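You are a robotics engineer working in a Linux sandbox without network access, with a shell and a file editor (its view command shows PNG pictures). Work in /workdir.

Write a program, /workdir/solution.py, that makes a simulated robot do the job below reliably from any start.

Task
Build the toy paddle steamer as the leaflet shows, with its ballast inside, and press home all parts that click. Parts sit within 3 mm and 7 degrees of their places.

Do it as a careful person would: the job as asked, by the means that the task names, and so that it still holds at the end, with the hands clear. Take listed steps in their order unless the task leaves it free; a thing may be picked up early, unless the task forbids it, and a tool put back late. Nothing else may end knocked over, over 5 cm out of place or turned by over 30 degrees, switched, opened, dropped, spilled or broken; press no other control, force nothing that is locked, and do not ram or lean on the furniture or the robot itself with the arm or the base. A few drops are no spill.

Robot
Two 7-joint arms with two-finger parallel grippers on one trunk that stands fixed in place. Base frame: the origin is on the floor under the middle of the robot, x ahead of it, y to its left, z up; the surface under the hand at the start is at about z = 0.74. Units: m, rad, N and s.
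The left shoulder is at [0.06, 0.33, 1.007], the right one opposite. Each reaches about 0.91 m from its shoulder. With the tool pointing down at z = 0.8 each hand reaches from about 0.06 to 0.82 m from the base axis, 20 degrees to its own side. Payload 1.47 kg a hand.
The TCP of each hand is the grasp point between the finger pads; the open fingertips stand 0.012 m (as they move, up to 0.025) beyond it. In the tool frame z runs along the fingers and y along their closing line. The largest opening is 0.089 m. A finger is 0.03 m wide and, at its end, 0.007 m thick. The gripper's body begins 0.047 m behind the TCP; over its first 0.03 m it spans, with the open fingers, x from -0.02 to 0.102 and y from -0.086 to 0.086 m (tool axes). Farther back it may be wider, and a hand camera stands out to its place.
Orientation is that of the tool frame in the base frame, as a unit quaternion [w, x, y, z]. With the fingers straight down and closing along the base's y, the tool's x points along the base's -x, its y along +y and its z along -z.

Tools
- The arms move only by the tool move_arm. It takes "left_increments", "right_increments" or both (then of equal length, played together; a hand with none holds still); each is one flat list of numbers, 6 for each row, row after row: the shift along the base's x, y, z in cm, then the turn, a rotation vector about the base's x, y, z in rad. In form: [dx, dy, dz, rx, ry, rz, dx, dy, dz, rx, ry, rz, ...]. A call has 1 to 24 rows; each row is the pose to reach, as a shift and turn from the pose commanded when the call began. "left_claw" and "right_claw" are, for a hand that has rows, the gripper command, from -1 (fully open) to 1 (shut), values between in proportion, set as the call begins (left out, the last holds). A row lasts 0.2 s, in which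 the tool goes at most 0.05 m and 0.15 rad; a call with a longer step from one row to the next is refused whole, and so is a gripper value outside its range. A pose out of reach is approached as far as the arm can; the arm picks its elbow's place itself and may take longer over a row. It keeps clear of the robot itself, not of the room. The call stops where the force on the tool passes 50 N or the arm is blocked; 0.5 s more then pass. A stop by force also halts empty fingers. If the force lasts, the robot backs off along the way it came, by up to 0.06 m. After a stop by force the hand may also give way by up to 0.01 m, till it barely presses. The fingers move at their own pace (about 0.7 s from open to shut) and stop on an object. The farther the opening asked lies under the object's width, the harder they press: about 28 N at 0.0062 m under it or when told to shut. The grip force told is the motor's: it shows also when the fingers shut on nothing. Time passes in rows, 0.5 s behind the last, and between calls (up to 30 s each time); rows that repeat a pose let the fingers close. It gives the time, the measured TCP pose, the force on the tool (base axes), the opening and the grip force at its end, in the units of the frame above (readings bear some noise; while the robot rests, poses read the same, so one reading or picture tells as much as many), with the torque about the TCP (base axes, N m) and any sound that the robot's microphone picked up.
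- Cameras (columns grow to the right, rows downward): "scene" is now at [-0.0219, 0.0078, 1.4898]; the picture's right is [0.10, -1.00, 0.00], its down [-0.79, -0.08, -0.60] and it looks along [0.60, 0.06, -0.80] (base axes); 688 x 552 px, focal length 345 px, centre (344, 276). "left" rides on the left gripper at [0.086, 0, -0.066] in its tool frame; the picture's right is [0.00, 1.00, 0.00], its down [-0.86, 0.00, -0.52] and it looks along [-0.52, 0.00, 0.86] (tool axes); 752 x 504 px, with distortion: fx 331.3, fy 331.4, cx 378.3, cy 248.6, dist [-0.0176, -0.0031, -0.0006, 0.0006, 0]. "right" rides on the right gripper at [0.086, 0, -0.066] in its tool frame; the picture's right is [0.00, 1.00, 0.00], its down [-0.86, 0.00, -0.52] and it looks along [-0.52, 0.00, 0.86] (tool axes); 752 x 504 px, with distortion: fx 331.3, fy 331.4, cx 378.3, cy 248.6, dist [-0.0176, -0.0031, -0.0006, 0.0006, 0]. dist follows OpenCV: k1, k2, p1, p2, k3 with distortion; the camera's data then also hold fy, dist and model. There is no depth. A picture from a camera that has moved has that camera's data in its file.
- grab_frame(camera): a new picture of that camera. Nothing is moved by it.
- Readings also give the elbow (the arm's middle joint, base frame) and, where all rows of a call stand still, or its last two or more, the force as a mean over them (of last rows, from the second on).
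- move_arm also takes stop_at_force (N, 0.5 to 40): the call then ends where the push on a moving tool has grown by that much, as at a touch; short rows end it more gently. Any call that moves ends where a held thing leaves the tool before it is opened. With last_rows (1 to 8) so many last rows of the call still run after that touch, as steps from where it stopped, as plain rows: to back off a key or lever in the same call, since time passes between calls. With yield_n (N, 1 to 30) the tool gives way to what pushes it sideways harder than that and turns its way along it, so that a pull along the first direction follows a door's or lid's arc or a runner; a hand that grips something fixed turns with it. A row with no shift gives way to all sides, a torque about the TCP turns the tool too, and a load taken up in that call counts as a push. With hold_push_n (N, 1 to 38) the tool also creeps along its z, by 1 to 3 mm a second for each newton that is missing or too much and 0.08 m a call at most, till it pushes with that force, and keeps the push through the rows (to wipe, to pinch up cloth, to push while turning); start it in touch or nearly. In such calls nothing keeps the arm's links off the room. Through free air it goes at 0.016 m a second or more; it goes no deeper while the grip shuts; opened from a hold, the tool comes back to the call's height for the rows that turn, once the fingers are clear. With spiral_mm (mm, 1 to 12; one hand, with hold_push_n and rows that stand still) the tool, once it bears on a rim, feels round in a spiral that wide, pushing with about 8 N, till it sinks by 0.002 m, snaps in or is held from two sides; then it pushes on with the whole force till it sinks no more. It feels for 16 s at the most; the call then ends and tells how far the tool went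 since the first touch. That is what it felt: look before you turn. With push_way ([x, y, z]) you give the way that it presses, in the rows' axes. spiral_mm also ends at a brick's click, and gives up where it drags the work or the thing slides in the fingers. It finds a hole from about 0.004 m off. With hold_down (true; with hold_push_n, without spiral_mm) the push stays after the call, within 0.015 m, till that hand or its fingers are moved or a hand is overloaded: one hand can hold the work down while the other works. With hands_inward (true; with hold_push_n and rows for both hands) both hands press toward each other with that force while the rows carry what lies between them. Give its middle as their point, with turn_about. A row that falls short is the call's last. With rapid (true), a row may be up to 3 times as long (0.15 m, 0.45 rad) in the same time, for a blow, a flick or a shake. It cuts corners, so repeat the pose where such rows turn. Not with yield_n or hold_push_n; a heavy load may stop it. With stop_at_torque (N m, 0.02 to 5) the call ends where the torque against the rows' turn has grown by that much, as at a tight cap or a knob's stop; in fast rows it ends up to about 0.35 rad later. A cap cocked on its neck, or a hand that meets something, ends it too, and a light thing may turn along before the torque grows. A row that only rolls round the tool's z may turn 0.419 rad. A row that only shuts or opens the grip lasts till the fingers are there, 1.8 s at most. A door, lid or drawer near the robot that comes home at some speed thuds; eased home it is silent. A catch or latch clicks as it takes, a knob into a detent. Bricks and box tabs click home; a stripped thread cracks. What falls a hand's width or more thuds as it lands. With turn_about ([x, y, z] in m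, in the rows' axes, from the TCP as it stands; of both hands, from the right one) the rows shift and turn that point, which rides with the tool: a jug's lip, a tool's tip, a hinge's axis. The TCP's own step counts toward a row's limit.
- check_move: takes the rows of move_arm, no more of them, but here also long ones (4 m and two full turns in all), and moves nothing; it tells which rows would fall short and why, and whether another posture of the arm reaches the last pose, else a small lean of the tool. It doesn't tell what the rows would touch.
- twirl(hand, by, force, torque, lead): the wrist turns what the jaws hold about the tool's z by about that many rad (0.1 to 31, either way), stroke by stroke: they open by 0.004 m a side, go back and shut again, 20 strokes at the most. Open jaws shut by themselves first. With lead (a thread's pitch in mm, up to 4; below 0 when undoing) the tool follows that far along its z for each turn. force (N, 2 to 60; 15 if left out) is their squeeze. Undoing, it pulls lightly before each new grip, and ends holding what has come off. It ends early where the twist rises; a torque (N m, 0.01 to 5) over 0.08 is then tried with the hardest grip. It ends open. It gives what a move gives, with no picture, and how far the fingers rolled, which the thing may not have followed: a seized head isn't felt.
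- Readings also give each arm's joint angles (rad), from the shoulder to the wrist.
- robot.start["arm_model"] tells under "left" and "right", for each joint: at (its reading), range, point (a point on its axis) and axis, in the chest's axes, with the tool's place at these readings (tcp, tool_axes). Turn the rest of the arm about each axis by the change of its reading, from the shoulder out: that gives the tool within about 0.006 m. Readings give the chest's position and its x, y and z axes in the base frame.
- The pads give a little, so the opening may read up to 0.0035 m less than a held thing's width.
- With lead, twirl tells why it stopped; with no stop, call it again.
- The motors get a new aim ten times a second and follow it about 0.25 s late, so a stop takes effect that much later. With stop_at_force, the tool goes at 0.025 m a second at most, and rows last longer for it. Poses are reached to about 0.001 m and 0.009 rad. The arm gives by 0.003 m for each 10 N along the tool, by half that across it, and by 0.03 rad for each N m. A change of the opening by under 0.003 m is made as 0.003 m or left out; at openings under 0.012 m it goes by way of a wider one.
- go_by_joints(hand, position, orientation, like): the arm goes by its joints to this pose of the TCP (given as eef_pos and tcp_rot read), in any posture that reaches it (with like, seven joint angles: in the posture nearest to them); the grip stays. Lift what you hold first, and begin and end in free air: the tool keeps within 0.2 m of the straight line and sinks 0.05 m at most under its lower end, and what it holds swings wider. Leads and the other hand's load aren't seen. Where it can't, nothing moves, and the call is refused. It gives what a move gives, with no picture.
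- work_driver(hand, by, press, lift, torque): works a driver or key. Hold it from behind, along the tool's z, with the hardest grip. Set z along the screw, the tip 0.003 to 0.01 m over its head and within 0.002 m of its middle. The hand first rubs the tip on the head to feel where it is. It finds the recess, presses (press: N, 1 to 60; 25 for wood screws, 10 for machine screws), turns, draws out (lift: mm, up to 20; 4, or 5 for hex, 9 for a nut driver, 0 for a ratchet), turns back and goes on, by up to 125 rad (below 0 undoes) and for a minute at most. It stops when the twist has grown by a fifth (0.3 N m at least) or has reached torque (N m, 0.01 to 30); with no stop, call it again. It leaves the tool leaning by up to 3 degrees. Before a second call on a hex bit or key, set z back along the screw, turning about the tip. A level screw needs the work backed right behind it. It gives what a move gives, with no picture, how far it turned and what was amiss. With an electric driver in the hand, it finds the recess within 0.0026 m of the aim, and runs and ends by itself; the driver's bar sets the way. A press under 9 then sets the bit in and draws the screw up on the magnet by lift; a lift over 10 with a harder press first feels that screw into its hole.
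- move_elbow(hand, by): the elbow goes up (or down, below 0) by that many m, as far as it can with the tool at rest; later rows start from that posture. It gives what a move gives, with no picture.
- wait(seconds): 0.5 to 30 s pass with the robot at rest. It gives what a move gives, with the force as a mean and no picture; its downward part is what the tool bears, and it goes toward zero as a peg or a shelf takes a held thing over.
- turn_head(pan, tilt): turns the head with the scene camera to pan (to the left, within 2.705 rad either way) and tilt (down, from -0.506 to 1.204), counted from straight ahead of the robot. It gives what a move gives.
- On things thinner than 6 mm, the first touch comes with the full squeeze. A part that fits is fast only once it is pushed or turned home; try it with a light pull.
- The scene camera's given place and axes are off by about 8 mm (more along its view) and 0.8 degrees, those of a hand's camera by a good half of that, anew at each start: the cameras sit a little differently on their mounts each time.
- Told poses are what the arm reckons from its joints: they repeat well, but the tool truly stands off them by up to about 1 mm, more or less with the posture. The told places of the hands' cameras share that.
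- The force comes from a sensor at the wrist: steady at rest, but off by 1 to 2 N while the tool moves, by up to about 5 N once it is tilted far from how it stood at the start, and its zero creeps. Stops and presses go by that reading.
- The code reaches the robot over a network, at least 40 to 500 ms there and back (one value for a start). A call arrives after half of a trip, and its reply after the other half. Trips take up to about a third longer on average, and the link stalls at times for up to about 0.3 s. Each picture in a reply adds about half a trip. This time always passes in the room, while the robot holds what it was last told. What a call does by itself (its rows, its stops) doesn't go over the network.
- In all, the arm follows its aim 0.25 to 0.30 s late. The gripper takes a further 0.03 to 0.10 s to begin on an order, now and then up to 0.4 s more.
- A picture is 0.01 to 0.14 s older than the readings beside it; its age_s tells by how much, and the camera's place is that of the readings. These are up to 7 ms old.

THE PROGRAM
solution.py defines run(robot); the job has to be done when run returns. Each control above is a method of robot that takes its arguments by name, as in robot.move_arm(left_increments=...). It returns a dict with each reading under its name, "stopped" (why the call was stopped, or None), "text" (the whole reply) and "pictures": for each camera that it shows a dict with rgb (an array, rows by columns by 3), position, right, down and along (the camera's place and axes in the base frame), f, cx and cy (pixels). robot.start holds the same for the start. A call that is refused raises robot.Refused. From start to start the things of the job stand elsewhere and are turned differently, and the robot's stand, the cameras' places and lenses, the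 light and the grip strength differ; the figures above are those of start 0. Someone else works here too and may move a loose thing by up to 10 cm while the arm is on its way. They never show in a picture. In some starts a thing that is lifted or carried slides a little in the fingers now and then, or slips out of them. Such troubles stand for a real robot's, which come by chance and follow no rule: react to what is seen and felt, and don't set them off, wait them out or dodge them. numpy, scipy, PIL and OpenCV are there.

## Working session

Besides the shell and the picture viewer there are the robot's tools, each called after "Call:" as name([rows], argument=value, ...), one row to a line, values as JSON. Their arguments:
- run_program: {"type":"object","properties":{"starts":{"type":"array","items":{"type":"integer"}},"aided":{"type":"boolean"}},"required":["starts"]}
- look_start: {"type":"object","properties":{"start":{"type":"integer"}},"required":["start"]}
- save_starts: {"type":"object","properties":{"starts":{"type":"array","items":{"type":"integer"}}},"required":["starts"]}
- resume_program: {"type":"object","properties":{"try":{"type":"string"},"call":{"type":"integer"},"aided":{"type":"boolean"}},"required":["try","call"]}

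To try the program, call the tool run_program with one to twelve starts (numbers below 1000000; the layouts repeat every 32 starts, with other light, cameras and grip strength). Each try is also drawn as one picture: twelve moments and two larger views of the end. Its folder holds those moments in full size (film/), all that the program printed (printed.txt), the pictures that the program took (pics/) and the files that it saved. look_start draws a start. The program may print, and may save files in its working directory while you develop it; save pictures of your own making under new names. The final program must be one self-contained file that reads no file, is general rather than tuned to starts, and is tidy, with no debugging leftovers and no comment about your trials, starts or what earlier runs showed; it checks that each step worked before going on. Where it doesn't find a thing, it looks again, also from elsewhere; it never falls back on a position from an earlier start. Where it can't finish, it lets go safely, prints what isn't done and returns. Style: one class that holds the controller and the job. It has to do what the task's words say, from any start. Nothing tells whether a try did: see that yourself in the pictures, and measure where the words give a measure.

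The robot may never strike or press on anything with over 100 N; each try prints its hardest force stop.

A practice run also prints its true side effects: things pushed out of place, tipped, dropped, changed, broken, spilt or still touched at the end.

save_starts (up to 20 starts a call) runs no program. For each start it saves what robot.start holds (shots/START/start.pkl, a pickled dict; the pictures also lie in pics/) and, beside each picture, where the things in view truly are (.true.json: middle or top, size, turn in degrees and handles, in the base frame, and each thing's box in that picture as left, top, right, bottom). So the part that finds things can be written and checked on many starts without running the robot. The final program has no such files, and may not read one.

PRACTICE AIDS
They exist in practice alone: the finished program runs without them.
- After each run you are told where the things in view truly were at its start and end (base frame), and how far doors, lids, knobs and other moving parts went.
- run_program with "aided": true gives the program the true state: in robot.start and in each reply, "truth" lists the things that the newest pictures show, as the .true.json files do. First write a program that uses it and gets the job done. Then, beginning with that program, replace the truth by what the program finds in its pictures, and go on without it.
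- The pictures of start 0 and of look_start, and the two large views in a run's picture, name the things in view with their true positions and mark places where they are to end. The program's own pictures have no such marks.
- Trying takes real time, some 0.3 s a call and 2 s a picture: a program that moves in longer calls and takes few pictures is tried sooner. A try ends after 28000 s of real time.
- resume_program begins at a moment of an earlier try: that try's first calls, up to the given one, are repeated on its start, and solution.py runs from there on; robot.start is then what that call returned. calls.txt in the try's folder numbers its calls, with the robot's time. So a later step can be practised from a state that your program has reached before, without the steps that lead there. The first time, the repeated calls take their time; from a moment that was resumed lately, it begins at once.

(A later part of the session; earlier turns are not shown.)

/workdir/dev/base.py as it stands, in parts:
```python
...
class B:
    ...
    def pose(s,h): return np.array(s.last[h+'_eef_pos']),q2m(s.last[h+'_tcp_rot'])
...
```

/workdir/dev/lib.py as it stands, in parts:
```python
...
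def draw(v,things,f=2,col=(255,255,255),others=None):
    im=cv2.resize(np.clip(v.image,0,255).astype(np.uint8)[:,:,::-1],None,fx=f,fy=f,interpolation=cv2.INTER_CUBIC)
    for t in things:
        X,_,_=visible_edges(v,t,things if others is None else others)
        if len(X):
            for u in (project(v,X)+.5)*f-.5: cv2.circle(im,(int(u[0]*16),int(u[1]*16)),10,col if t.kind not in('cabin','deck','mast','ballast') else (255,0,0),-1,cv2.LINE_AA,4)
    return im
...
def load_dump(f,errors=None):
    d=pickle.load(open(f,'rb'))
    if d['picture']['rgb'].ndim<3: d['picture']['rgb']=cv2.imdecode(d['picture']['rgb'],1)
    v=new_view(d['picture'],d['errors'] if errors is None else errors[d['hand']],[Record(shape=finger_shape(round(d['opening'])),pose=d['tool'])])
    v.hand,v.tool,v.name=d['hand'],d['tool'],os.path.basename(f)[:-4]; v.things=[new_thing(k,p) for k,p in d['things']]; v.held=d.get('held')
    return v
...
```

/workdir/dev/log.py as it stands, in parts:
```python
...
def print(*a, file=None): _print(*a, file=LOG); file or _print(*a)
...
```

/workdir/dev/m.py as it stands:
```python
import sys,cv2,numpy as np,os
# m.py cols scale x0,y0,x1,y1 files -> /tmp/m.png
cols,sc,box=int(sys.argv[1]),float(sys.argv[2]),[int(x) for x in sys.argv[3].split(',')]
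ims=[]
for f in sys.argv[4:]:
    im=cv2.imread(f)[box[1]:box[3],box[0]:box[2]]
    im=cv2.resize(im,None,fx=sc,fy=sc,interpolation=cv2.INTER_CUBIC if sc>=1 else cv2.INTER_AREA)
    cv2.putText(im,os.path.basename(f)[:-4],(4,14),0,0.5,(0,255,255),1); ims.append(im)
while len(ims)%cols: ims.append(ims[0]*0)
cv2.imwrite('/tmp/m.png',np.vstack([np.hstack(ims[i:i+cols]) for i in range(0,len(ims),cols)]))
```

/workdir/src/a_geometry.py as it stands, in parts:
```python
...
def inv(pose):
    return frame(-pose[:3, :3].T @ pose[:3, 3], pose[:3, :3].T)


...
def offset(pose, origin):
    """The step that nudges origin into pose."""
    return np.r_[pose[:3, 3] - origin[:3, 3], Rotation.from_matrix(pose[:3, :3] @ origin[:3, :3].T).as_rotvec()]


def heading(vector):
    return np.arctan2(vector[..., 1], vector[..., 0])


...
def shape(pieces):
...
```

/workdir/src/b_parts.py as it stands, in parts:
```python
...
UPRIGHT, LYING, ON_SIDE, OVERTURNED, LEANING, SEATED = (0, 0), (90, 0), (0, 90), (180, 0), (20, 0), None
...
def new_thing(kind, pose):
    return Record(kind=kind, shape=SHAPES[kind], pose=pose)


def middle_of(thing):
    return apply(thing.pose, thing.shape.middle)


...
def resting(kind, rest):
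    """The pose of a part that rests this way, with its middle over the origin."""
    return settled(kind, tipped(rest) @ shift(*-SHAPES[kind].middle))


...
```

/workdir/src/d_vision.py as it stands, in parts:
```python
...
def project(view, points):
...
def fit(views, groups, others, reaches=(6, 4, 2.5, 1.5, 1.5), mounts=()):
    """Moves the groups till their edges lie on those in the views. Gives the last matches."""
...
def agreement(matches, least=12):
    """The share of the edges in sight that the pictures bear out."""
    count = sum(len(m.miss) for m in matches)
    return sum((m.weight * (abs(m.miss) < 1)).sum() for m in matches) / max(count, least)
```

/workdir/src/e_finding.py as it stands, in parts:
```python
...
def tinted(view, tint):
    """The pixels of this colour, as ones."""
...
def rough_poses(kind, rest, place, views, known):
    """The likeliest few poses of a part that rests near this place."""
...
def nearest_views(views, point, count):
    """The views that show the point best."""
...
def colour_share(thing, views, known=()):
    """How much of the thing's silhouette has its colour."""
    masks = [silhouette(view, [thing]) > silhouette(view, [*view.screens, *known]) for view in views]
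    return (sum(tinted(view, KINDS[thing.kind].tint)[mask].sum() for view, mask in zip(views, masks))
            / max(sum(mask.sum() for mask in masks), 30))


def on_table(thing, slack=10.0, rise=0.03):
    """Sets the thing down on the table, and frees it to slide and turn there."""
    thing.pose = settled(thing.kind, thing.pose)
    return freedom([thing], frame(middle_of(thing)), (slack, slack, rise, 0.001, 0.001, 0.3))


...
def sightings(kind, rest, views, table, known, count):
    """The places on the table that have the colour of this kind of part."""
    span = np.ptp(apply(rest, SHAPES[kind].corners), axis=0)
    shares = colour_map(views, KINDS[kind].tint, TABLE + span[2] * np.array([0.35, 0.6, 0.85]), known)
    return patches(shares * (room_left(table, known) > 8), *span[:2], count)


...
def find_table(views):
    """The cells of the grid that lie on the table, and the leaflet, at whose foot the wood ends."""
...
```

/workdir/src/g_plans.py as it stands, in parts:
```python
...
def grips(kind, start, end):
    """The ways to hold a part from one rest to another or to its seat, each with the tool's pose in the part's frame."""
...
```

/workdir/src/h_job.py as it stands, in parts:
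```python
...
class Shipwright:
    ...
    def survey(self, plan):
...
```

```bash
cd /workdir && cut -c1-220 runs/008_start7/log.txt | head -70; ls runs/008_start1
```

```text
  boat [-0.  -0.1 -0.3  0.   0.  -0. ] 0.68
errors [-1.6  0.7  3.2  0.3 -0.4 -4.7 -3.   0.2 -1.1  0. ] [ 2.2 -4.9 -0.5 -2.  -2.5  4.7 -6.4 -1.5 -1.4  0.4]
  things deck:0.65 sun deck:0.80 wheel:0.77 cabin:0.83 wheelhouse:0.76 roof:0.89 ring:0.72 lamp:0.79 funnel:0.67 funnel:0.75 mast:0.81 ballast:0.74 band:0.78 band:0.76 barrel:0.74 barrel:0.71 missing {} hull [732.1 149.6
== [51] hull -> (0, 0) left cost 3.6 w80 tilt 10/10 at [708. 151.] clock 155.5 real 184
  boat [-0.5 -0.1  0.1 -0.1 -0.   0. ] 0.97
  picked [-0.5 -0.1  0. ] score 0.45 open -0.1 [ 0.2  1.4 -0.2  0.8  0.3]
  held [ 0.5  0.5  0.5 -0.   0.1  0.3] 0.97 other 0.91 [0.5 0.6 0. ]
  [65] F3 stop [ 0.6 -0.2  1.7  0.   0.   0.1] f [0.  0.1 0.1] open -0.1 [-0.1  1.7 -0.2  0.7  1.3]
== [67] ballast -> ballast left cost 3.6 w20 tilt 0/0 at [638.  34.] clock 200.7 real 225
  picked [ 0.3 -0.4  0.7] score 0.80 open 0.1 [ 0.2  1.4 -0.2  1.   0.8]
  held [-2.4  0.6  2.4 -0.1 -2.2  0.1] 0.64 other 0.82 [-2.4  2.4 -2.2]
  boat [ 0.4 -0.  -0.1  0.1  0.   0.3] 0.92
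  [82] F4 stop [ 0.5  0.1  3.7  0.   0.  -0.2] f [ 0.2 -0.1  0.7] open 0.1 [ 0.1  1.7 -0.1  0.8  1.2]
  held [ 0.1  0.1 -0.   0.  -0.  -0.1] 0.86 other 0.83 [ 0.5 -0.4  0.2]
  boat [-0.4  0.2 -0.  -0.1  0.  -0.1] 0.93
  [89] F4 stop [ 0.4 -0.3  3.8  0.1 -0.   0.1] f [-0.2 -0.1  0.6] open 0.1 [ 0.1  1.7 -0.1  0.8  1.2]
      [90] move_arm stopped in row 2 (left hand): it sank and bears again, or is held from two sides; the commanded pose is now the measured one 
      [90] spiral: stopped in row 2 (left hand): it sank and bears again, or is held from two sides; the commanded pose is now the measured one
  boat [ 0.8 -1.8  0.3  0.  -0.1  0. ] 0.79
  seated [-0.1 -0.3  1.3  0.2  0.2  0.2] 0.78 no click
== [93] wheel -> paddle wheel left cost 1.2 w54 tilt 0/0 at [557. 324.] clock 255.5 real 291
  picked [0.3 0.7 0.1] score 0.78 open 0.1 [ 0.   2.1 -0.   0.7  1.4]
  held [-0.8  0.5 -0.  -0.2 -0.3  0. ] 0.63 other 0.63 [-1.4  0.5 -0.6]
  boat [-0.  -0.5 -0.2 -0.   0.1 -0.1] 0.9
  [107] F4 free [ 0.4 -0.4  3.2  0.1 -0.3 -0.1] f [-1.3  0.5  3.8] open 0.1 [ 0.2  1.8 -0.2  0.8  1.5]
  boat [-0.2  0.2  0.2 -0.  -0.   0.1] 0.85
  seated [ 0.1 -0.2  1.2  2.3 -2.5 -0.2] 0.57 no click
== [110] deck -> main deck left cost 2.5 w40 tilt 0/0 at [737. 281.] clock 294.4 real 337
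  picked [-1.1 -0.8 -0.1] score 0.87 open -0.1 [ 0.   1.3 -0.   1.  -0.1]
      [119] move_arm stopped in row 7 (left hand): the held thing left the tool; the commanded pose is now the measured one 
Setback: the deck has slipped out of the fingers.
  boat [-0.7  0.1  0.8 -0.1 -0.1  0. ] 0.73
  boat [ 0.2 -0.  -0.9  0.4  0.   0.1] 0.76
  boat [-0.1  0.1 -0.2 -0.2  0.1 -0.1] 0.7
  things sun deck:0.65 cabin:0.90 wheelhouse:0.83 roof:0.83 ring:0.75 lamp:0.93 funnel:0.79 funnel:0.61 mast:0.82 band:0.78 band:0.66 barrel:0.86 barrel:0.77 missing {'deck': 1} hull [637.  135.3] 45 reach [646.]
Setback: there is no way to fit the main deck.
  boat [-0.3  0.1  0.6 -0.  -0.1 -0. ] 0.8
  boat [ 0.5 -0.1 -0.5  0.2 -0.1  0.1] 0.75
  boat [-0.2  0.1 -0.2 -0.3  0.1 -0.1] 0.72
  things sun deck:0.65 cabin:0.90 wheelhouse:0.83 roof:0.86 ring:0.68 lamp:0.90 funnel:0.78 funnel:0.63 mast:0.80 band:0.76 band:0.69 barrel:0.86 barrel:0.73 missing {'deck': 1} hull [636.9 135.3] 45 reach [645.9]
Setback: there is no way to fit the main deck.
  boat [-0.1 -0.1  1.  -0.1 -0.1 -0. ] 0.76
  boat [ 0.3 -0.  -0.8  0.3  0.   0.1] 0.78
  boat [-0.1  0.1 -0.1 -0.2  0.  -0.1] 0.72
  things sun deck:0.67 cabin:0.92 wheelhouse:0.83 roof:0.85 ring:0.75 lamp:0.91 funnel:0.79 funnel:0.64 mast:0.82 band:0.80 band:0.69 barrel:0.87 barrel:0.75 missing {'deck': 1} hull [636.9 135.4] 45 reach [645.9]
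Setback: there is no way to fit the main deck.
  boat [-0.1  0.   0.9 -0.  -0.  -0.1] 0.8
  boat [ 0.1 -0.2 -0.8  0.2 -0.   0.1] 0.77
  boat [-0.3 -0.  -0.1 -0.2  0.1 -0.1] 0.73
  things sun deck:0.66 cabin:0.86 wheelhouse:0.84 roof:0.88 ring:0.71 lamp:0.93 funnel:0.77 funnel:0.58 mast:0.83 band:0.75 band:0.59 barrel:0.87 barrel:0.82 missing {'deck': 1} hull [636.7 135.2] 45 reach [645.7]
Setback: there is no way to fit the main deck.
  boat [ 0.1  0.1  1.2 -0.1 -0.  -0. ] 0.78
  boat [ 0.5  0.1 -1.   0.3  0.   0.3] 0.75
  boat [-0.   0.  -0.1 -0.3  0.  -0.1] 0.29
  boat [-0.   0.  -0.   0.   0.  -0.5] 0.13
  things sun deck:0.67 cabin:0.92 wheelhouse:0.83 roof:0.83 ring:0.73 lamp:0.90 funnel:0.80 funnel:0.61 mast:0.81 band:0.77 band:0.67 barrel:0.87 barrel:0.76 missing {'deck': 1} hull [632.9 130.5] 41 reach [648.9]
Setback: there is no way to fit the main deck.
Giving up: there is no way to fit the main deck.
end 637 1694.1 1556 done 3
calls.txt
film
film.png
log.txt
pics
printed.txt
solution.py
state0051.pkl
state0077.pkl
state0094.pkl
state0113.pkl
state0134.pkl
state0155.pkl
state0181.pkl
state0197.pkl
state0228.pkl
state0258.pkl
state0289.pkl
state0322.pkl
state0354.pkl
v0009_survey.jpg
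v0009_survey.pkl
v0011_survey.jpg
v0011_survey.pkl
v0013_survey.jpg
v0013_survey.pkl
v0015_survey.jpg
v0015_survey.pkl
v0017_survey.jpg
v0017_survey.pkl
v0019_survey.jpg
v0019_survey.pkl
v0024_survey.jpg
v0024_survey.pkl
v0026_survey.jpg
v0026_survey.pkl
v0028_survey.jpg
v0028_survey.pkl
v0030_survey.jpg
v0030_survey.pkl
v0032_survey.jpg
v0032_survey.pkl
v0034_survey.jpg
v0034_survey.pkl
v0039_survey.jpg
v0039_survey.pkl
v0042_survey.jpg
v0042_survey.pkl
v0048_survey.jpg
v0048_survey.pkl
v0051_survey.jpg
v0051_survey.pkl
v0056_pick_ballast.jpg
v0056_pick_ballast.pkl
v0062_sight_ballast.jpg
v0062_sight_ballast.pkl
v0064_sight_ballast.jpg
v0064_sight_ballast.pkl
v0069_sight_ballast.jpg
v0069_sight_ballast.pkl
v0071_sight_ballast.jpg
v0071_sight_ballast.pkl
v0077_seated_ballast.jpg
v0077_seated_ballast.pkl
v0081_pick_wheel.jpg
v0081_pick_wheel.pkl
v0087_sight_paddle_wheel.jpg
v0087_sight_paddle_wheel.pkl
v0089_sight_paddle_wheel.jpg
v0089_sight_paddle_wheel.pkl
v0094_seated_paddle_wheel.jpg
v0094_seated_paddle_wheel.pkl
v0098_pick_deck.jpg
v0098_pick_deck.pkl
v0104_sight_main_deck.jpg
v0104_sight_main_deck.pkl
v0106_sight_main_deck.jpg
v0106_sight_main_deck.pkl
v0113_seated_main_deck.jpg
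v0113_seated_main_deck.pkl
v0117_pick_cabin.jpg
v0117_pick_cabin.pkl
v0124_sight_long_cabin.jpg
v0124_sight_long_cabin.pkl
v0126_sight_long_cabin.jpg
v0126_sight_long_cabin.pkl
v0134_seated_long_cabin.jpg
v0134_seated_long_cabin.pkl
v0138_pick_sun_deck.jpg
v0138_pick_sun_deck.pkl
v0144_sight_sun_deck.jpg
v0144_sight_sun_deck.pkl
v0146_sight_sun_deck.jpg
v0146_sight_sun_deck.pkl
v0155_seated_sun_deck.jpg
v0155_seated_sun_deck.pkl
v0159_pick_funnel.jpg
v0159_pick_funnel.pkl
v0166_sight_aft_funnel.jpg
v0166_sight_aft_funnel.pkl
v0168_sight_aft_funnel.jpg
v0168_sight_aft_funnel.pkl
v0173_sight_aft_funnel.jpg
v0173_sight_aft_funnel.pkl
v0175_sight_aft_funnel.jpg
v0175_sight_aft_funnel.pkl
v0181_seated_aft_funnel.jpg
v0181_seated_aft_funnel.pkl
v0187_pick_funnel.jpg
v0187_pick_funnel.pkl
v0193_down.jpg
v0193_down.pkl
v0203_pick_funnel.jpg
v0203_pick_funnel.pkl
v0209_ERR_sight.jpg
v0209_ERR_sight.pkl
v0211_ERR_sight.jpg
v0211_ERR_sight.pkl
v0214_down.jpg
v0214_down.pkl
v0225_recover.jpg
v0225_recover.pkl
v0228_recover.jpg
v0228_recover.pkl
v0233_pick_funnel.jpg
v0233_pick_funnel.pkl
v0239_ERR_sight.jpg
v0239_ERR_sight.pkl
v0241_ERR_sight.jpg
v0241_ERR_sight.pkl
v0244_down.jpg
v0244_down.pkl
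v0255_recover.jpg
v0255_recover.pkl
v0258_recover.jpg
v0258_recover.pkl
v0264_pick_funnel.jpg
v0264_pick_funnel.pkl
v0270_ERR_sight.jpg
v0270_ERR_sight.pkl
v0272_ERR_sight.jpg
v0272_ERR_sight.pkl
v0275_down.jpg
v0275_down.pkl
v0286_recover.jpg
v0286_recover.pkl
v0289_recover.jpg
v0289_recover.pkl
v0295_pick_funnel.jpg
v0295_pick_funnel.pkl
v0302_ERR_sight.jpg
v0302_ERR_sight.pkl
v0304_ERR_sight.jpg
v0304_ERR_sight.pkl
v0308_down.jpg
v0308_down.pkl
v0319_recover.jpg
v0319_recover.pkl
v0322_recover.jpg
v0322_recover.pkl
v0327_pick_funnel.jpg
v0327_pick_funnel.pkl
v0334_ERR_sight.jpg
v0334_ERR_sight.pkl
v0336_ERR_sight.jpg
v0336_ERR_sight.pkl
v0340_down.jpg
v0340_down.pkl
v0351_recover.jpg
v0351_recover.pkl
v0354_recover.jpg
v0354_recover.pkl
```

```bash
cd /workdir && R=runs/008_start1; python dev/m.py 2 0.6 200,150,1400,1008 $R/v0166_sight_aft_funnel.jpg $R/v0181_seated_aft_funnel.jpg $R/v0209_ERR_sight.jpg $R/v0211_ERR_sight.jpg && cp /tmp/m.png /tmp/a.png; python dev/m.py 2 0.6 200,150,1400,1008 $R/v0062_sight_ballast.jpg $R/v0071_sight_ballast.jpg $R/v0077_seated_ballast.jpg $R/v0094_seated_paddle_wheel.jpg && cp /tmp/m.png /tmp/b.png
```

```text
(no output)
```

View /tmp/a.png

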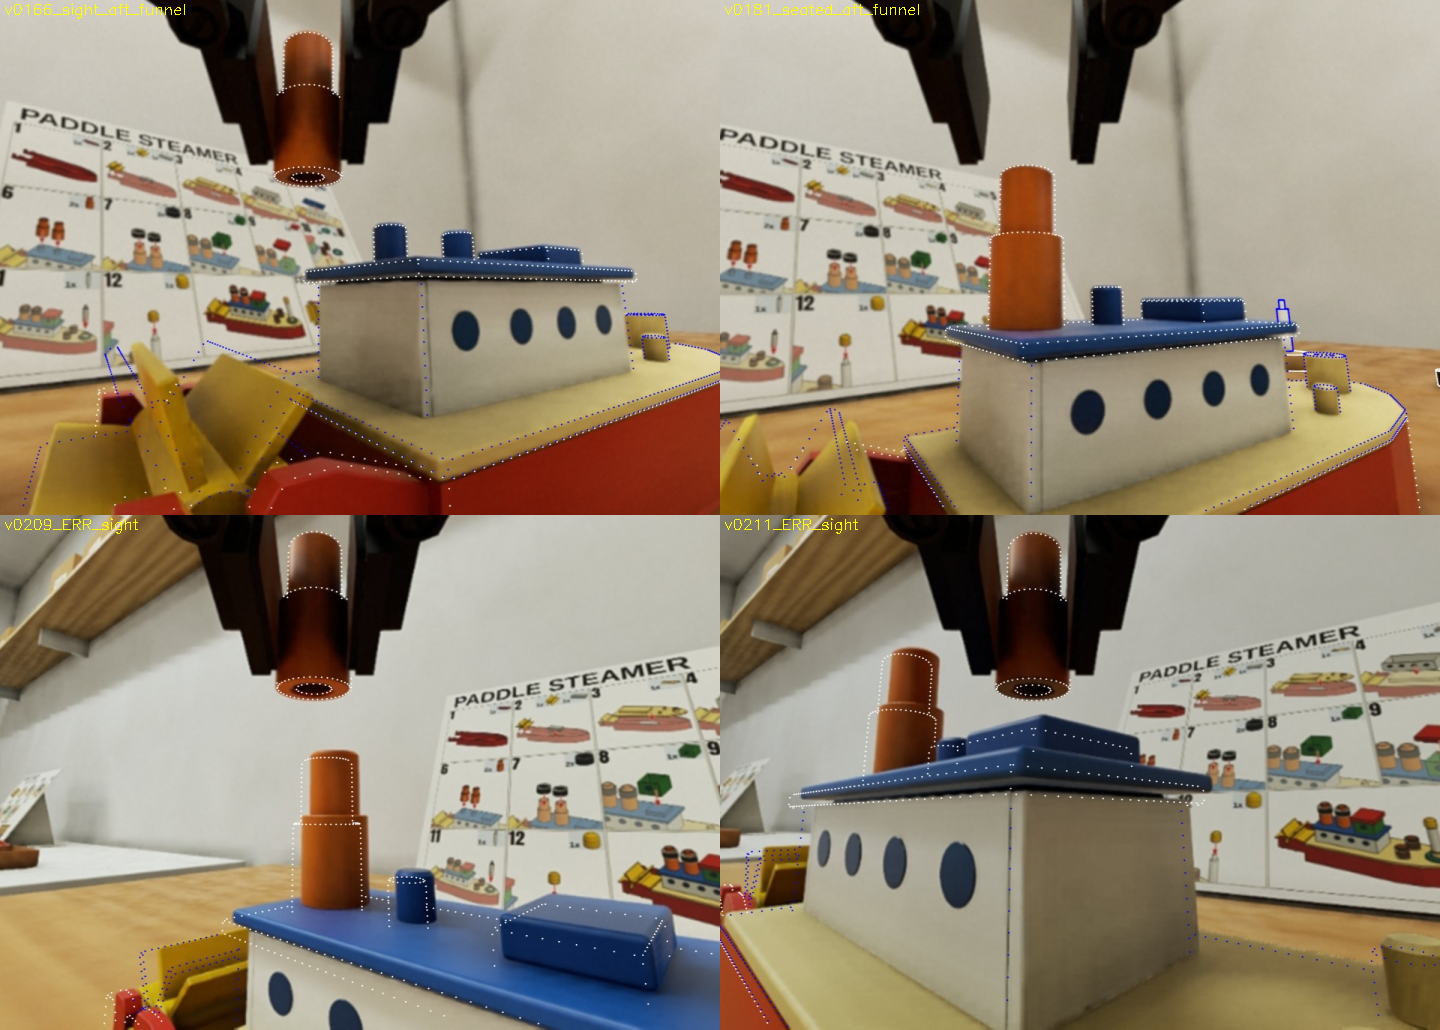

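View /tmp/b.png

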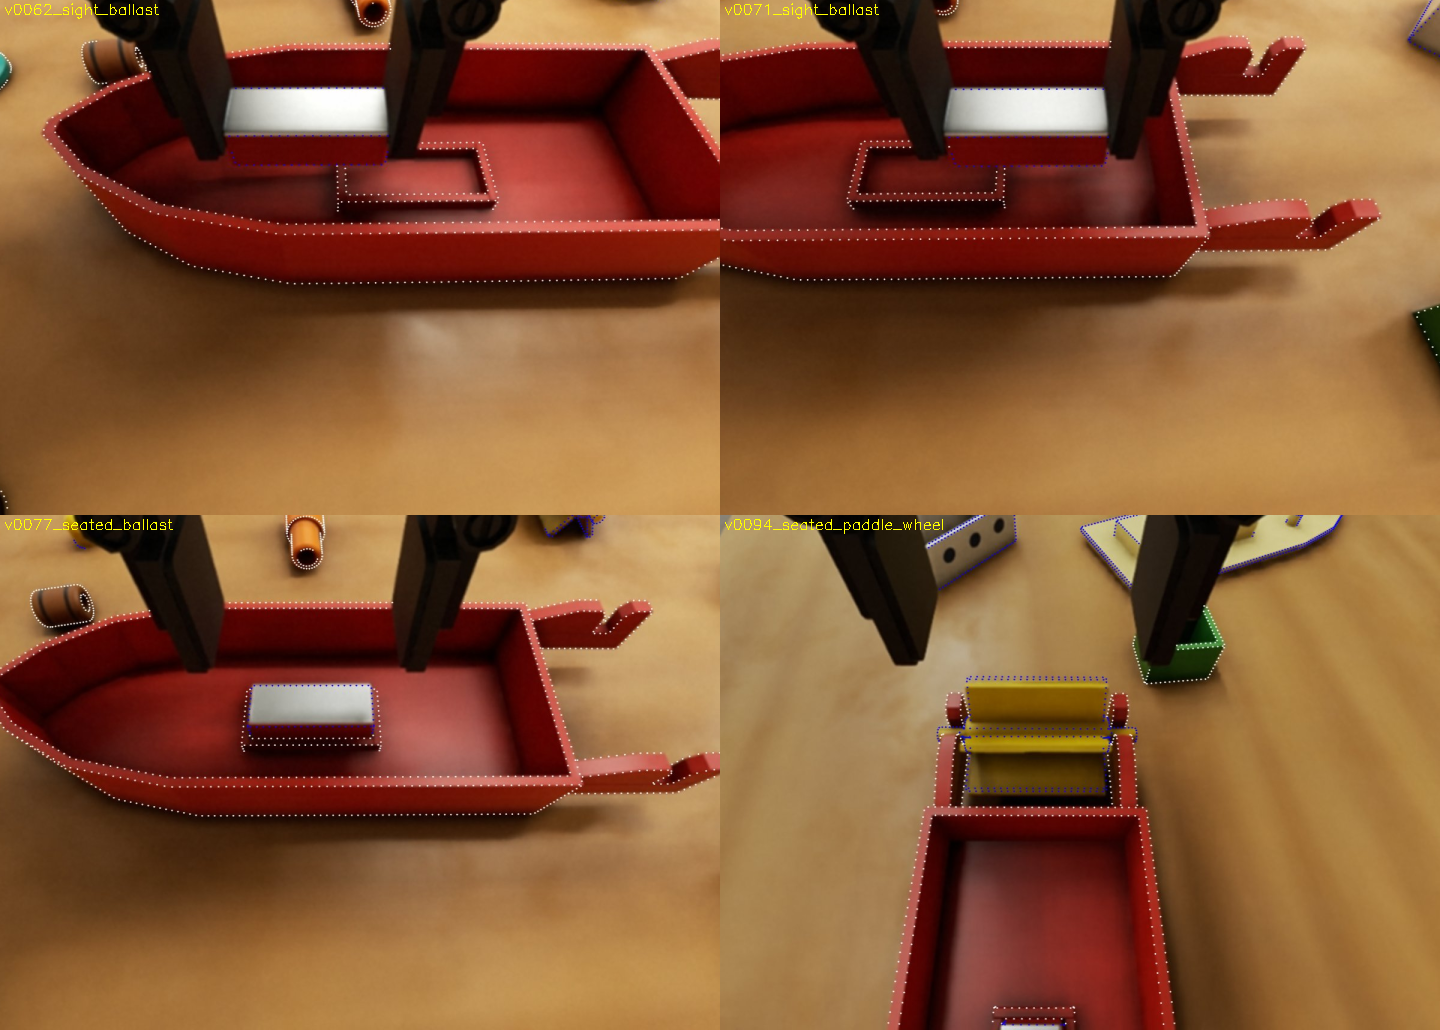

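```bash
cd /workdir && R=runs/008_start7; ls $R | grep jpg | sed -n 28,60p; sed -n 112,124p $R/calls.txt | cut -c1-260; ls $R/film
```

```text
v0110_seated_paddle_wheel.jpg
v0114_pick_deck.jpg
v0126_recover.jpg
v0129_recover.jpg
v0134_recover.jpg
v0137_recover.jpg
v0142_recover.jpg
v0144_recover.jpg
v0146_recover.jpg
v0148_recover.jpg
v0150_recover.jpg
v0152_recover.jpg
v0157_recover.jpg
v0159_recover.jpg
v0161_recover.jpg
v0163_recover.jpg
v0165_recover.jpg
v0167_recover.jpg
v0172_recover.jpg
v0175_recover.jpg
v0180_recover.jpg
v0183_recover.jpg
v0188_recover.jpg
v0191_recover.jpg
v0193_recover.jpg
v0195_recover.jpg
v0199_recover.jpg
v0202_recover.jpg
v0204_recover.jpg
v0206_recover.jpg
v0210_recover.jpg
v0213_recover.jpg
v0217_recover.jpg
112 301.4 s move_arm
113 305.3 s move_arm
114 305.9 s grab_frame
115 308.2 s move_arm
116 310.9 s move_arm
117 313.8 s move_arm
118 315.9 s move_arm
119 318.3 s move_arm
120 320.0 s move_arm
121 322.5 s move_arm
122 326.6 s move_arm
123 328.2 s go_by_joints
124 330.3 s move_arm
00_0s.png
01_48s.png
02_117s.png
03_188s.png
04_266s.png
05_417s.png
06_580s.png
07_841s.png
08_989s.png
09_1220s.png
10_1427s.png
11_1694s.png
```

```bash
cd /workdir && R=runs/008_start7; python dev/m.py 2 0.5 0,0,1504,1008 $R/v0114_pick_deck.jpg $R/v0126_recover.jpg $R/v0129_recover.jpg $R/v0134_recover.jpg
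```

```text
(no output)
```

View /tmp/m.png

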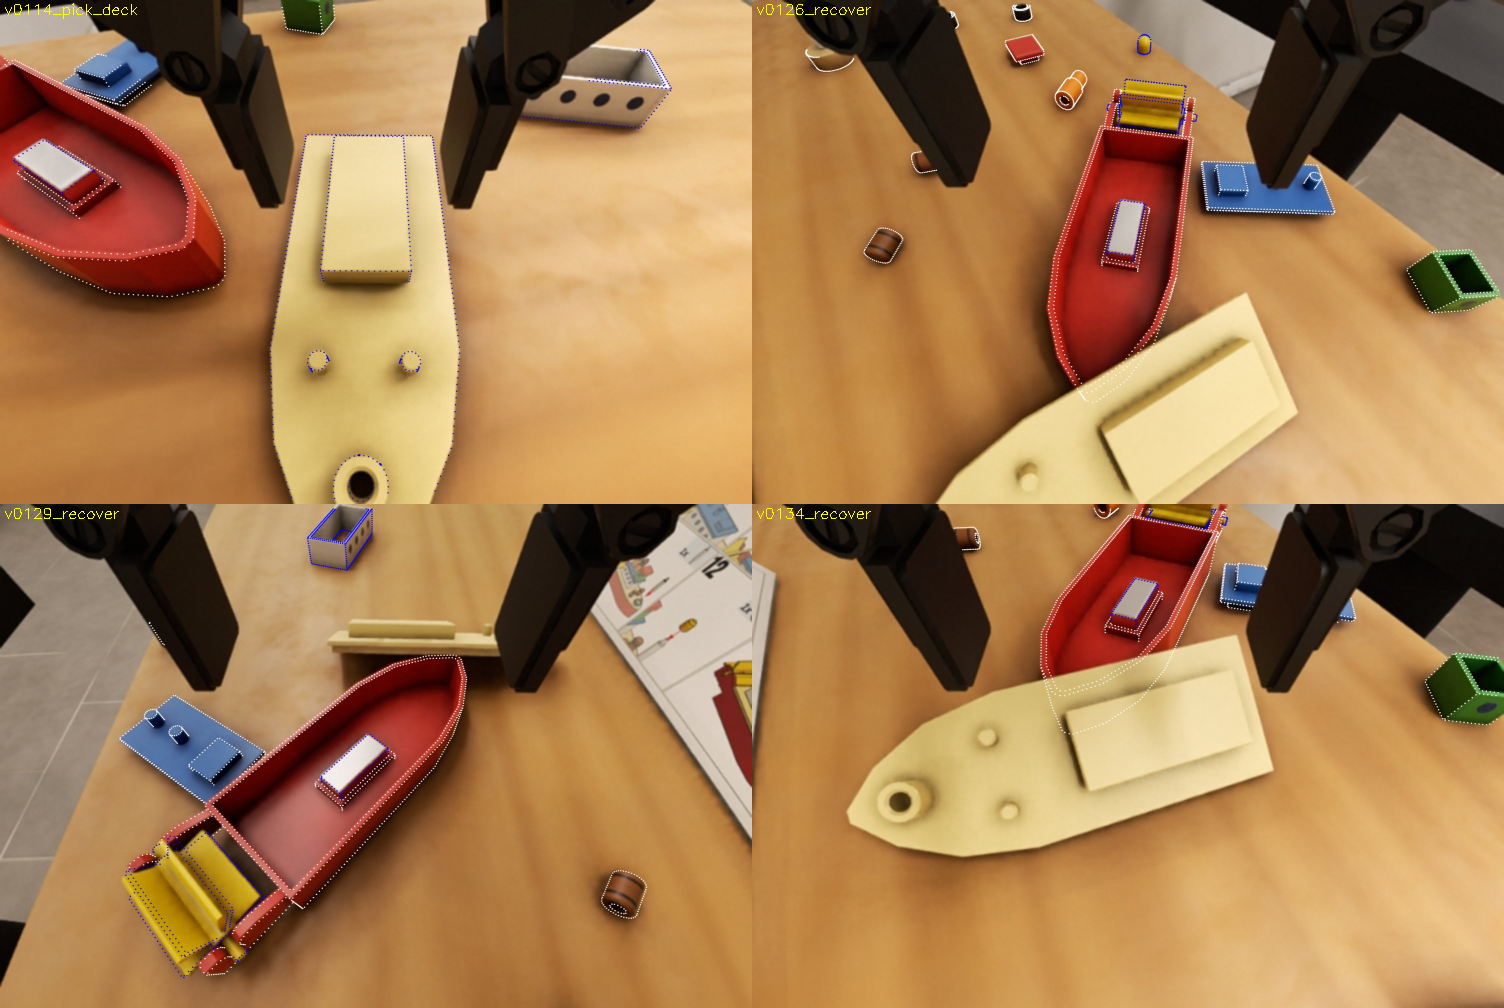

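```bash
cd /workdir && cat > /tmp/t.py <<'E'
exec(open('/workdir/dev/lib.py').read())
ims=[]
for f in ['008_start1/v0062_sight_ballast','008_start2/v0062_sight_ballast','008_start7/v0078_sight_ballast','008_start0/v0158_sight_ballast']:
    v=load_dump(f'/workdir/runs/{f}.pkl')
    w=v.held[2]
    g=[g for g in grips('ballast',UPRIGHT,SEATED) if g.width==w]
    g=min(g,key=lambda g:norm(offset(inv(g.tool),v.held[1])*(1,1,1,50,50,50)))
    print(offset(v.held[1],inv(g.tool)))
    t=new_thing('ballast',v.tool@inv(g.tool))
    c=(project(v,middle_of(t)[None])[0]*5).astype(int)
    a=draw(v,[t],5)[c[1]-220:c[1]+220,c[0]-400:c[0]+400][::-1,::-1]
    ims.append(a)
cv2.imwrite('/tmp/m.png',np.vstack([np.hstack(ims[:2]),np.hstack(ims[2:])]))
E
python /tmp/t.py
```

```text
[0.09 0.   0.02 0.   0.   0.  ]
[0.14 0.   0.32 0.   0.   0.  ]
[-0.23  0.   -0.14  0.   -0.    0.  ]
[ 0.09  0.    0.52  0.   -0.    0.  ]
```

View /tmp/m.png

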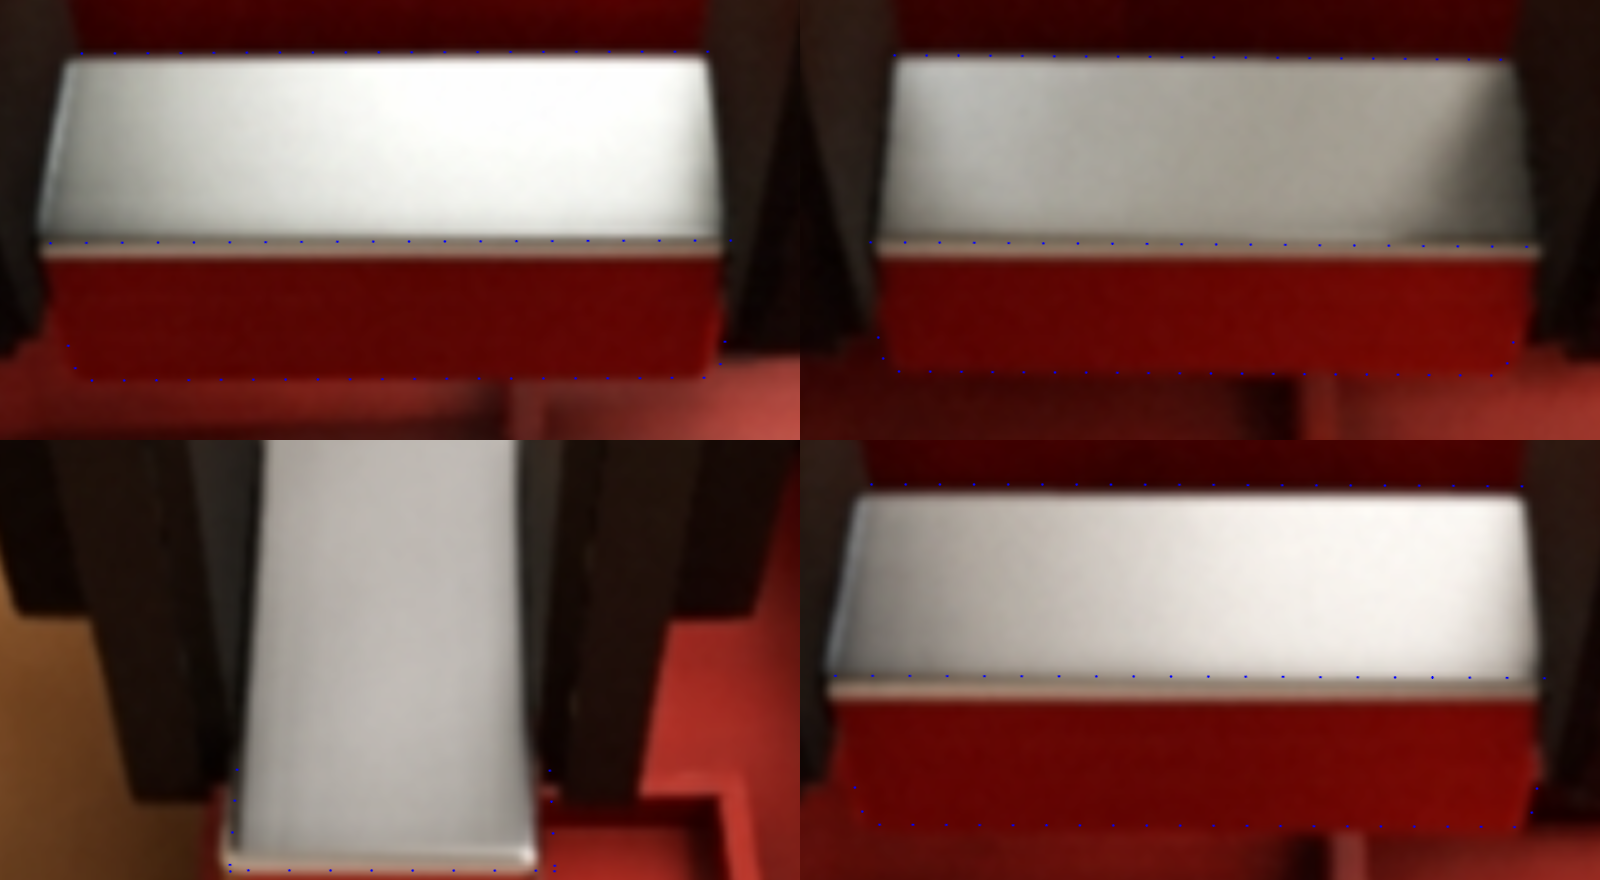

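```bash
cd /workdir && R=runs/008_start0; python dev/m.py 3 0.35 0,0,1504,1008 $(ls $R/*survey.jpg | head -3) $(ls $R/*survey.jpg | sed -n 17,22p); cat dev/t_stock.py
```

```text
__name__='x'; exec(open('/workdir/dev/t_fit.py').read())
def views_of(a):
    if a.isdigit(): return load_survey(int(a))[:2]
    return [load_dump(f,{h:np.zeros(10) for h in SIDES}) for f in sorted(glob.glob(a+'/v*survey.pkl'))[:12]],[]
def snap(t): t.pose=shift(z=(744 if t.kind=='mast' else 740)-apply(t.pose,t.shape.corners)[:,2].min())@t.pose
for a in sys.argv[1:]:
    V,TH=views_of(a); t0=time.time()
    M=[freedom([v for v in V if v.hand==h],None,CAMERA_SPREAD) for h in SIDES]
    TB,L=find_table(V)
    hulls=sum((find("hull",[v],TB,[L],1) for v in sorted(V,key=lambda v:-tinted(v,'red').sum())[:4]),[]); print([round(float(h.score),2) for h in hulls]); T=distinct(hulls)[:1]
    def cal(reaches):
        for t in T: snap(t)
        ms=fit(V,[on_table(t,rise=0.03) for t in T],T,reaches,M)
        for t in T: t.score=agreement([m for m in ms if m.thing is t])
        print('  ',len(T),show(M[0].step),show(M[1].step),round(agreement(ms),3),round(time.time()-t0))
    print(a); cal((16,16,12,9,6,4,2.5))
    for r in range(2):
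        for k,K in KINDS.items():
            n=K.count-sum(t.kind==k for t in T)
            if n: T+=find(k,V,TB,T+[L],n)
        cal((8,6,4,4,2.5,1.5)); cal((6,4,2.5,1.5,1.5))
    print('  ',[(t.kind,round(float(t.score),2)) for t in T], GRID[TB].min(0),GRID[TB].max(0))
```

View /tmp/m.png

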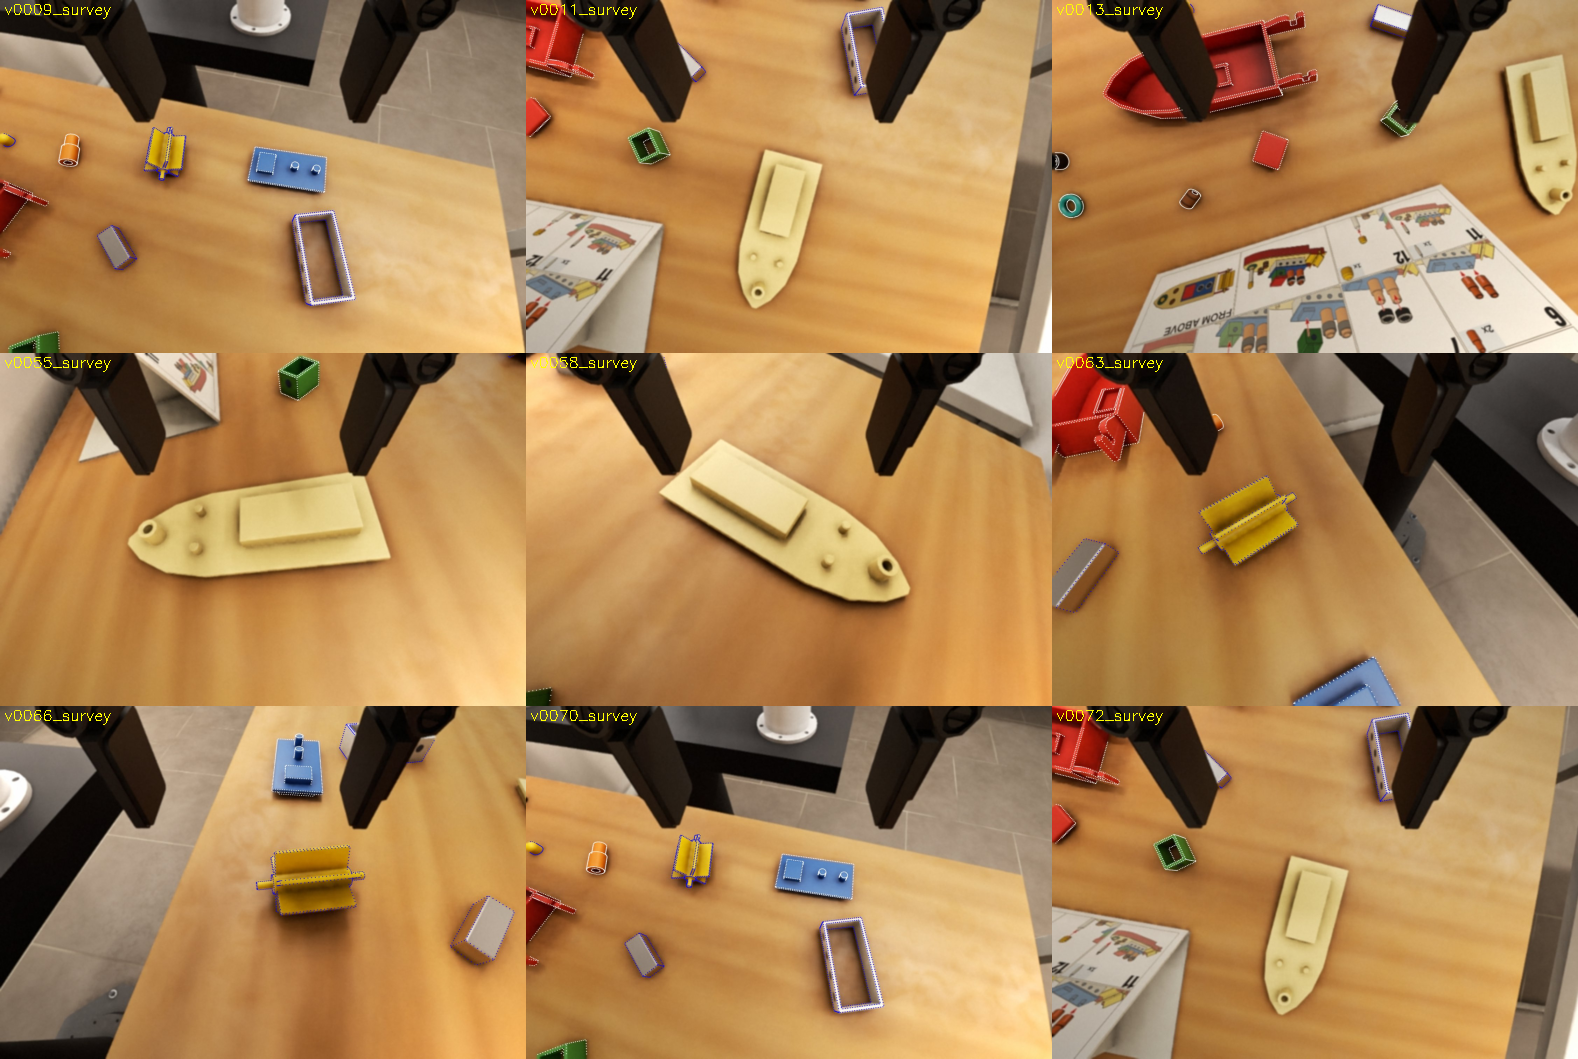

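```bash
cd /workdir && cat > /tmp/t.py <<'E'
exec(open('/workdir/dev/lib.py').read())
F=sorted(glob.glob('/workdir/runs/008_start0/v*survey.pkl'))
V=[load_dump(f) for f in F[:18]]
TB,L=find_table(V[:12]); K=V[0].things
print([t.kind for t in K])
rest=resting('deck',UPRIGHT)
for W in (V[:12],V[16:18]):
  for place in sightings('deck',rest,W,TB,K,3):
    vs=nearest_views(W,np.r_[place,750],3)
    print(place,[v.name for v in vs])
    for P in rough_poses('deck',rest,place,vs[:2],K):
        t=new_thing('deck',P); wide=11
        ms=fit(vs,[on_table(t,rise=3)],K,(wide, wide, (wide + 4) / 2, 4, 3, 2, 1.5))
        print('  ',P[:2,3],np.degrees(heading(P[:3,0])),t.pose[:3,3],round(agreement(ms,.25*len(t.shape.core)),2),round(colour_share(t,vs,K),2),[len(m.miss) for m in ms])
v=V[16]; tinted(v,'cream'); print(v.colours[200:300:20,330:400:20].reshape(-1,3))
cv2.imwrite('/tmp/m.png',np.hstack([tinted(v,'cream')*255 for v in (V[1],V[16])])[::-1,::-1])
E
python /tmp/t.py
```

```text
['leaflet', 'holder', 'sun deck', 'wheel', 'cabin', 'roof', 'ring', 'lamp', 'funnel', 'funnel', 'mast', 'band', 'band', 'barrel', 'wheelhouse', 'ballast', 'barrel', 'hull']
[758.08 437.32] ['v0011_survey', 'v0013_survey', 'v0019_survey']
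   [771.77 437.32] 0.0 [768.83 436.66 740.4 ] 0.42 0.8 [433, 514, 279]
   [764.78 437.32] 180.0 [766.69 439.69 739.01] 0.18 0.75 [425, 471, 276]
[384.12 286.01] ['v0009_survey', 'v0030_survey', 'v0019_survey']
   [424.84 340.25] -110.00000000000004 [423.57 344.29 743.1 ] 0.11 0.15 [437, 382, 180]
   [397.79 333.5 ] -30.00000000000003 [406.47 337.54 741.89] 0.09 0.12 [475, 258, 67]
   [357.05 340.35] 0.0 [360.96 330.31 745.82] 0.11 0.14 [519, 140, 60]
   [377.23 340.31] -160.00000000000003 [387.11 342.02 740.71] 0.08 0.11 [537, 236, 40]
[758.08 437.32] ['v0011_survey', 'v0013_survey', 'v0019_survey']
   [771.77 437.32] 0.0 [768.83 436.66 740.4 ] 0.42 0.8 [433, 514, 279]
   [764.78 437.32] 180.0 [766.68 439.69 739.01] 0.18 0.75 [425, 471, 276]
[756.24 440.61] ['v0055_survey', 'v0058_survey']
   [769.92 440.61] 0.0 [769.21 436.64 739.12] 0.23 0.84 [512, 533]
   [762.93 440.61] 180.0 [765.36 439.65 739.23] 0.14 0.78 [541, 530]
[756.24 440.61] ['v0055_survey', 'v0058_survey']
   [769.92 440.61] 0.0 [769.21 436.64 739.12] 0.23 0.84 [512, 533]
   [762.93 440.61] 180.0 [765.36 439.65 739.23] 0.14 0.78 [541, 530]
[[43.38  0.4   0.89]
 [44.06  0.4   0.89]
 [43.81  0.43  0.87]
 [43.93  0.42  0.87]
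 [42.95  0.5   0.82]
 [42.59  0.5   0.81]
 [42.9   0.51  0.8 ]
 [42.28  0.51  0.79]
 [40.28  0.61  0.75]
 [42.08  0.53  0.81]
 [43.19  0.4   0.9 ]
 [44.03  0.37  0.9 ]
 [43.66  0.4   0.87]
 [43.51  0.4   0.87]
 [43.77  0.41  0.87]
 [43.58  0.4   0.88]
 [43.28  0.44  0.84]
 [43.66  0.42  0.86]
 [43.51  0.43  0.85]
 [44.25  0.43  0.86]][ WARN:0@5.212] global loadsave.cpp:1063 imwrite_ Unsupported depth image for selected encoder is fallbacked to CV_8U.
```

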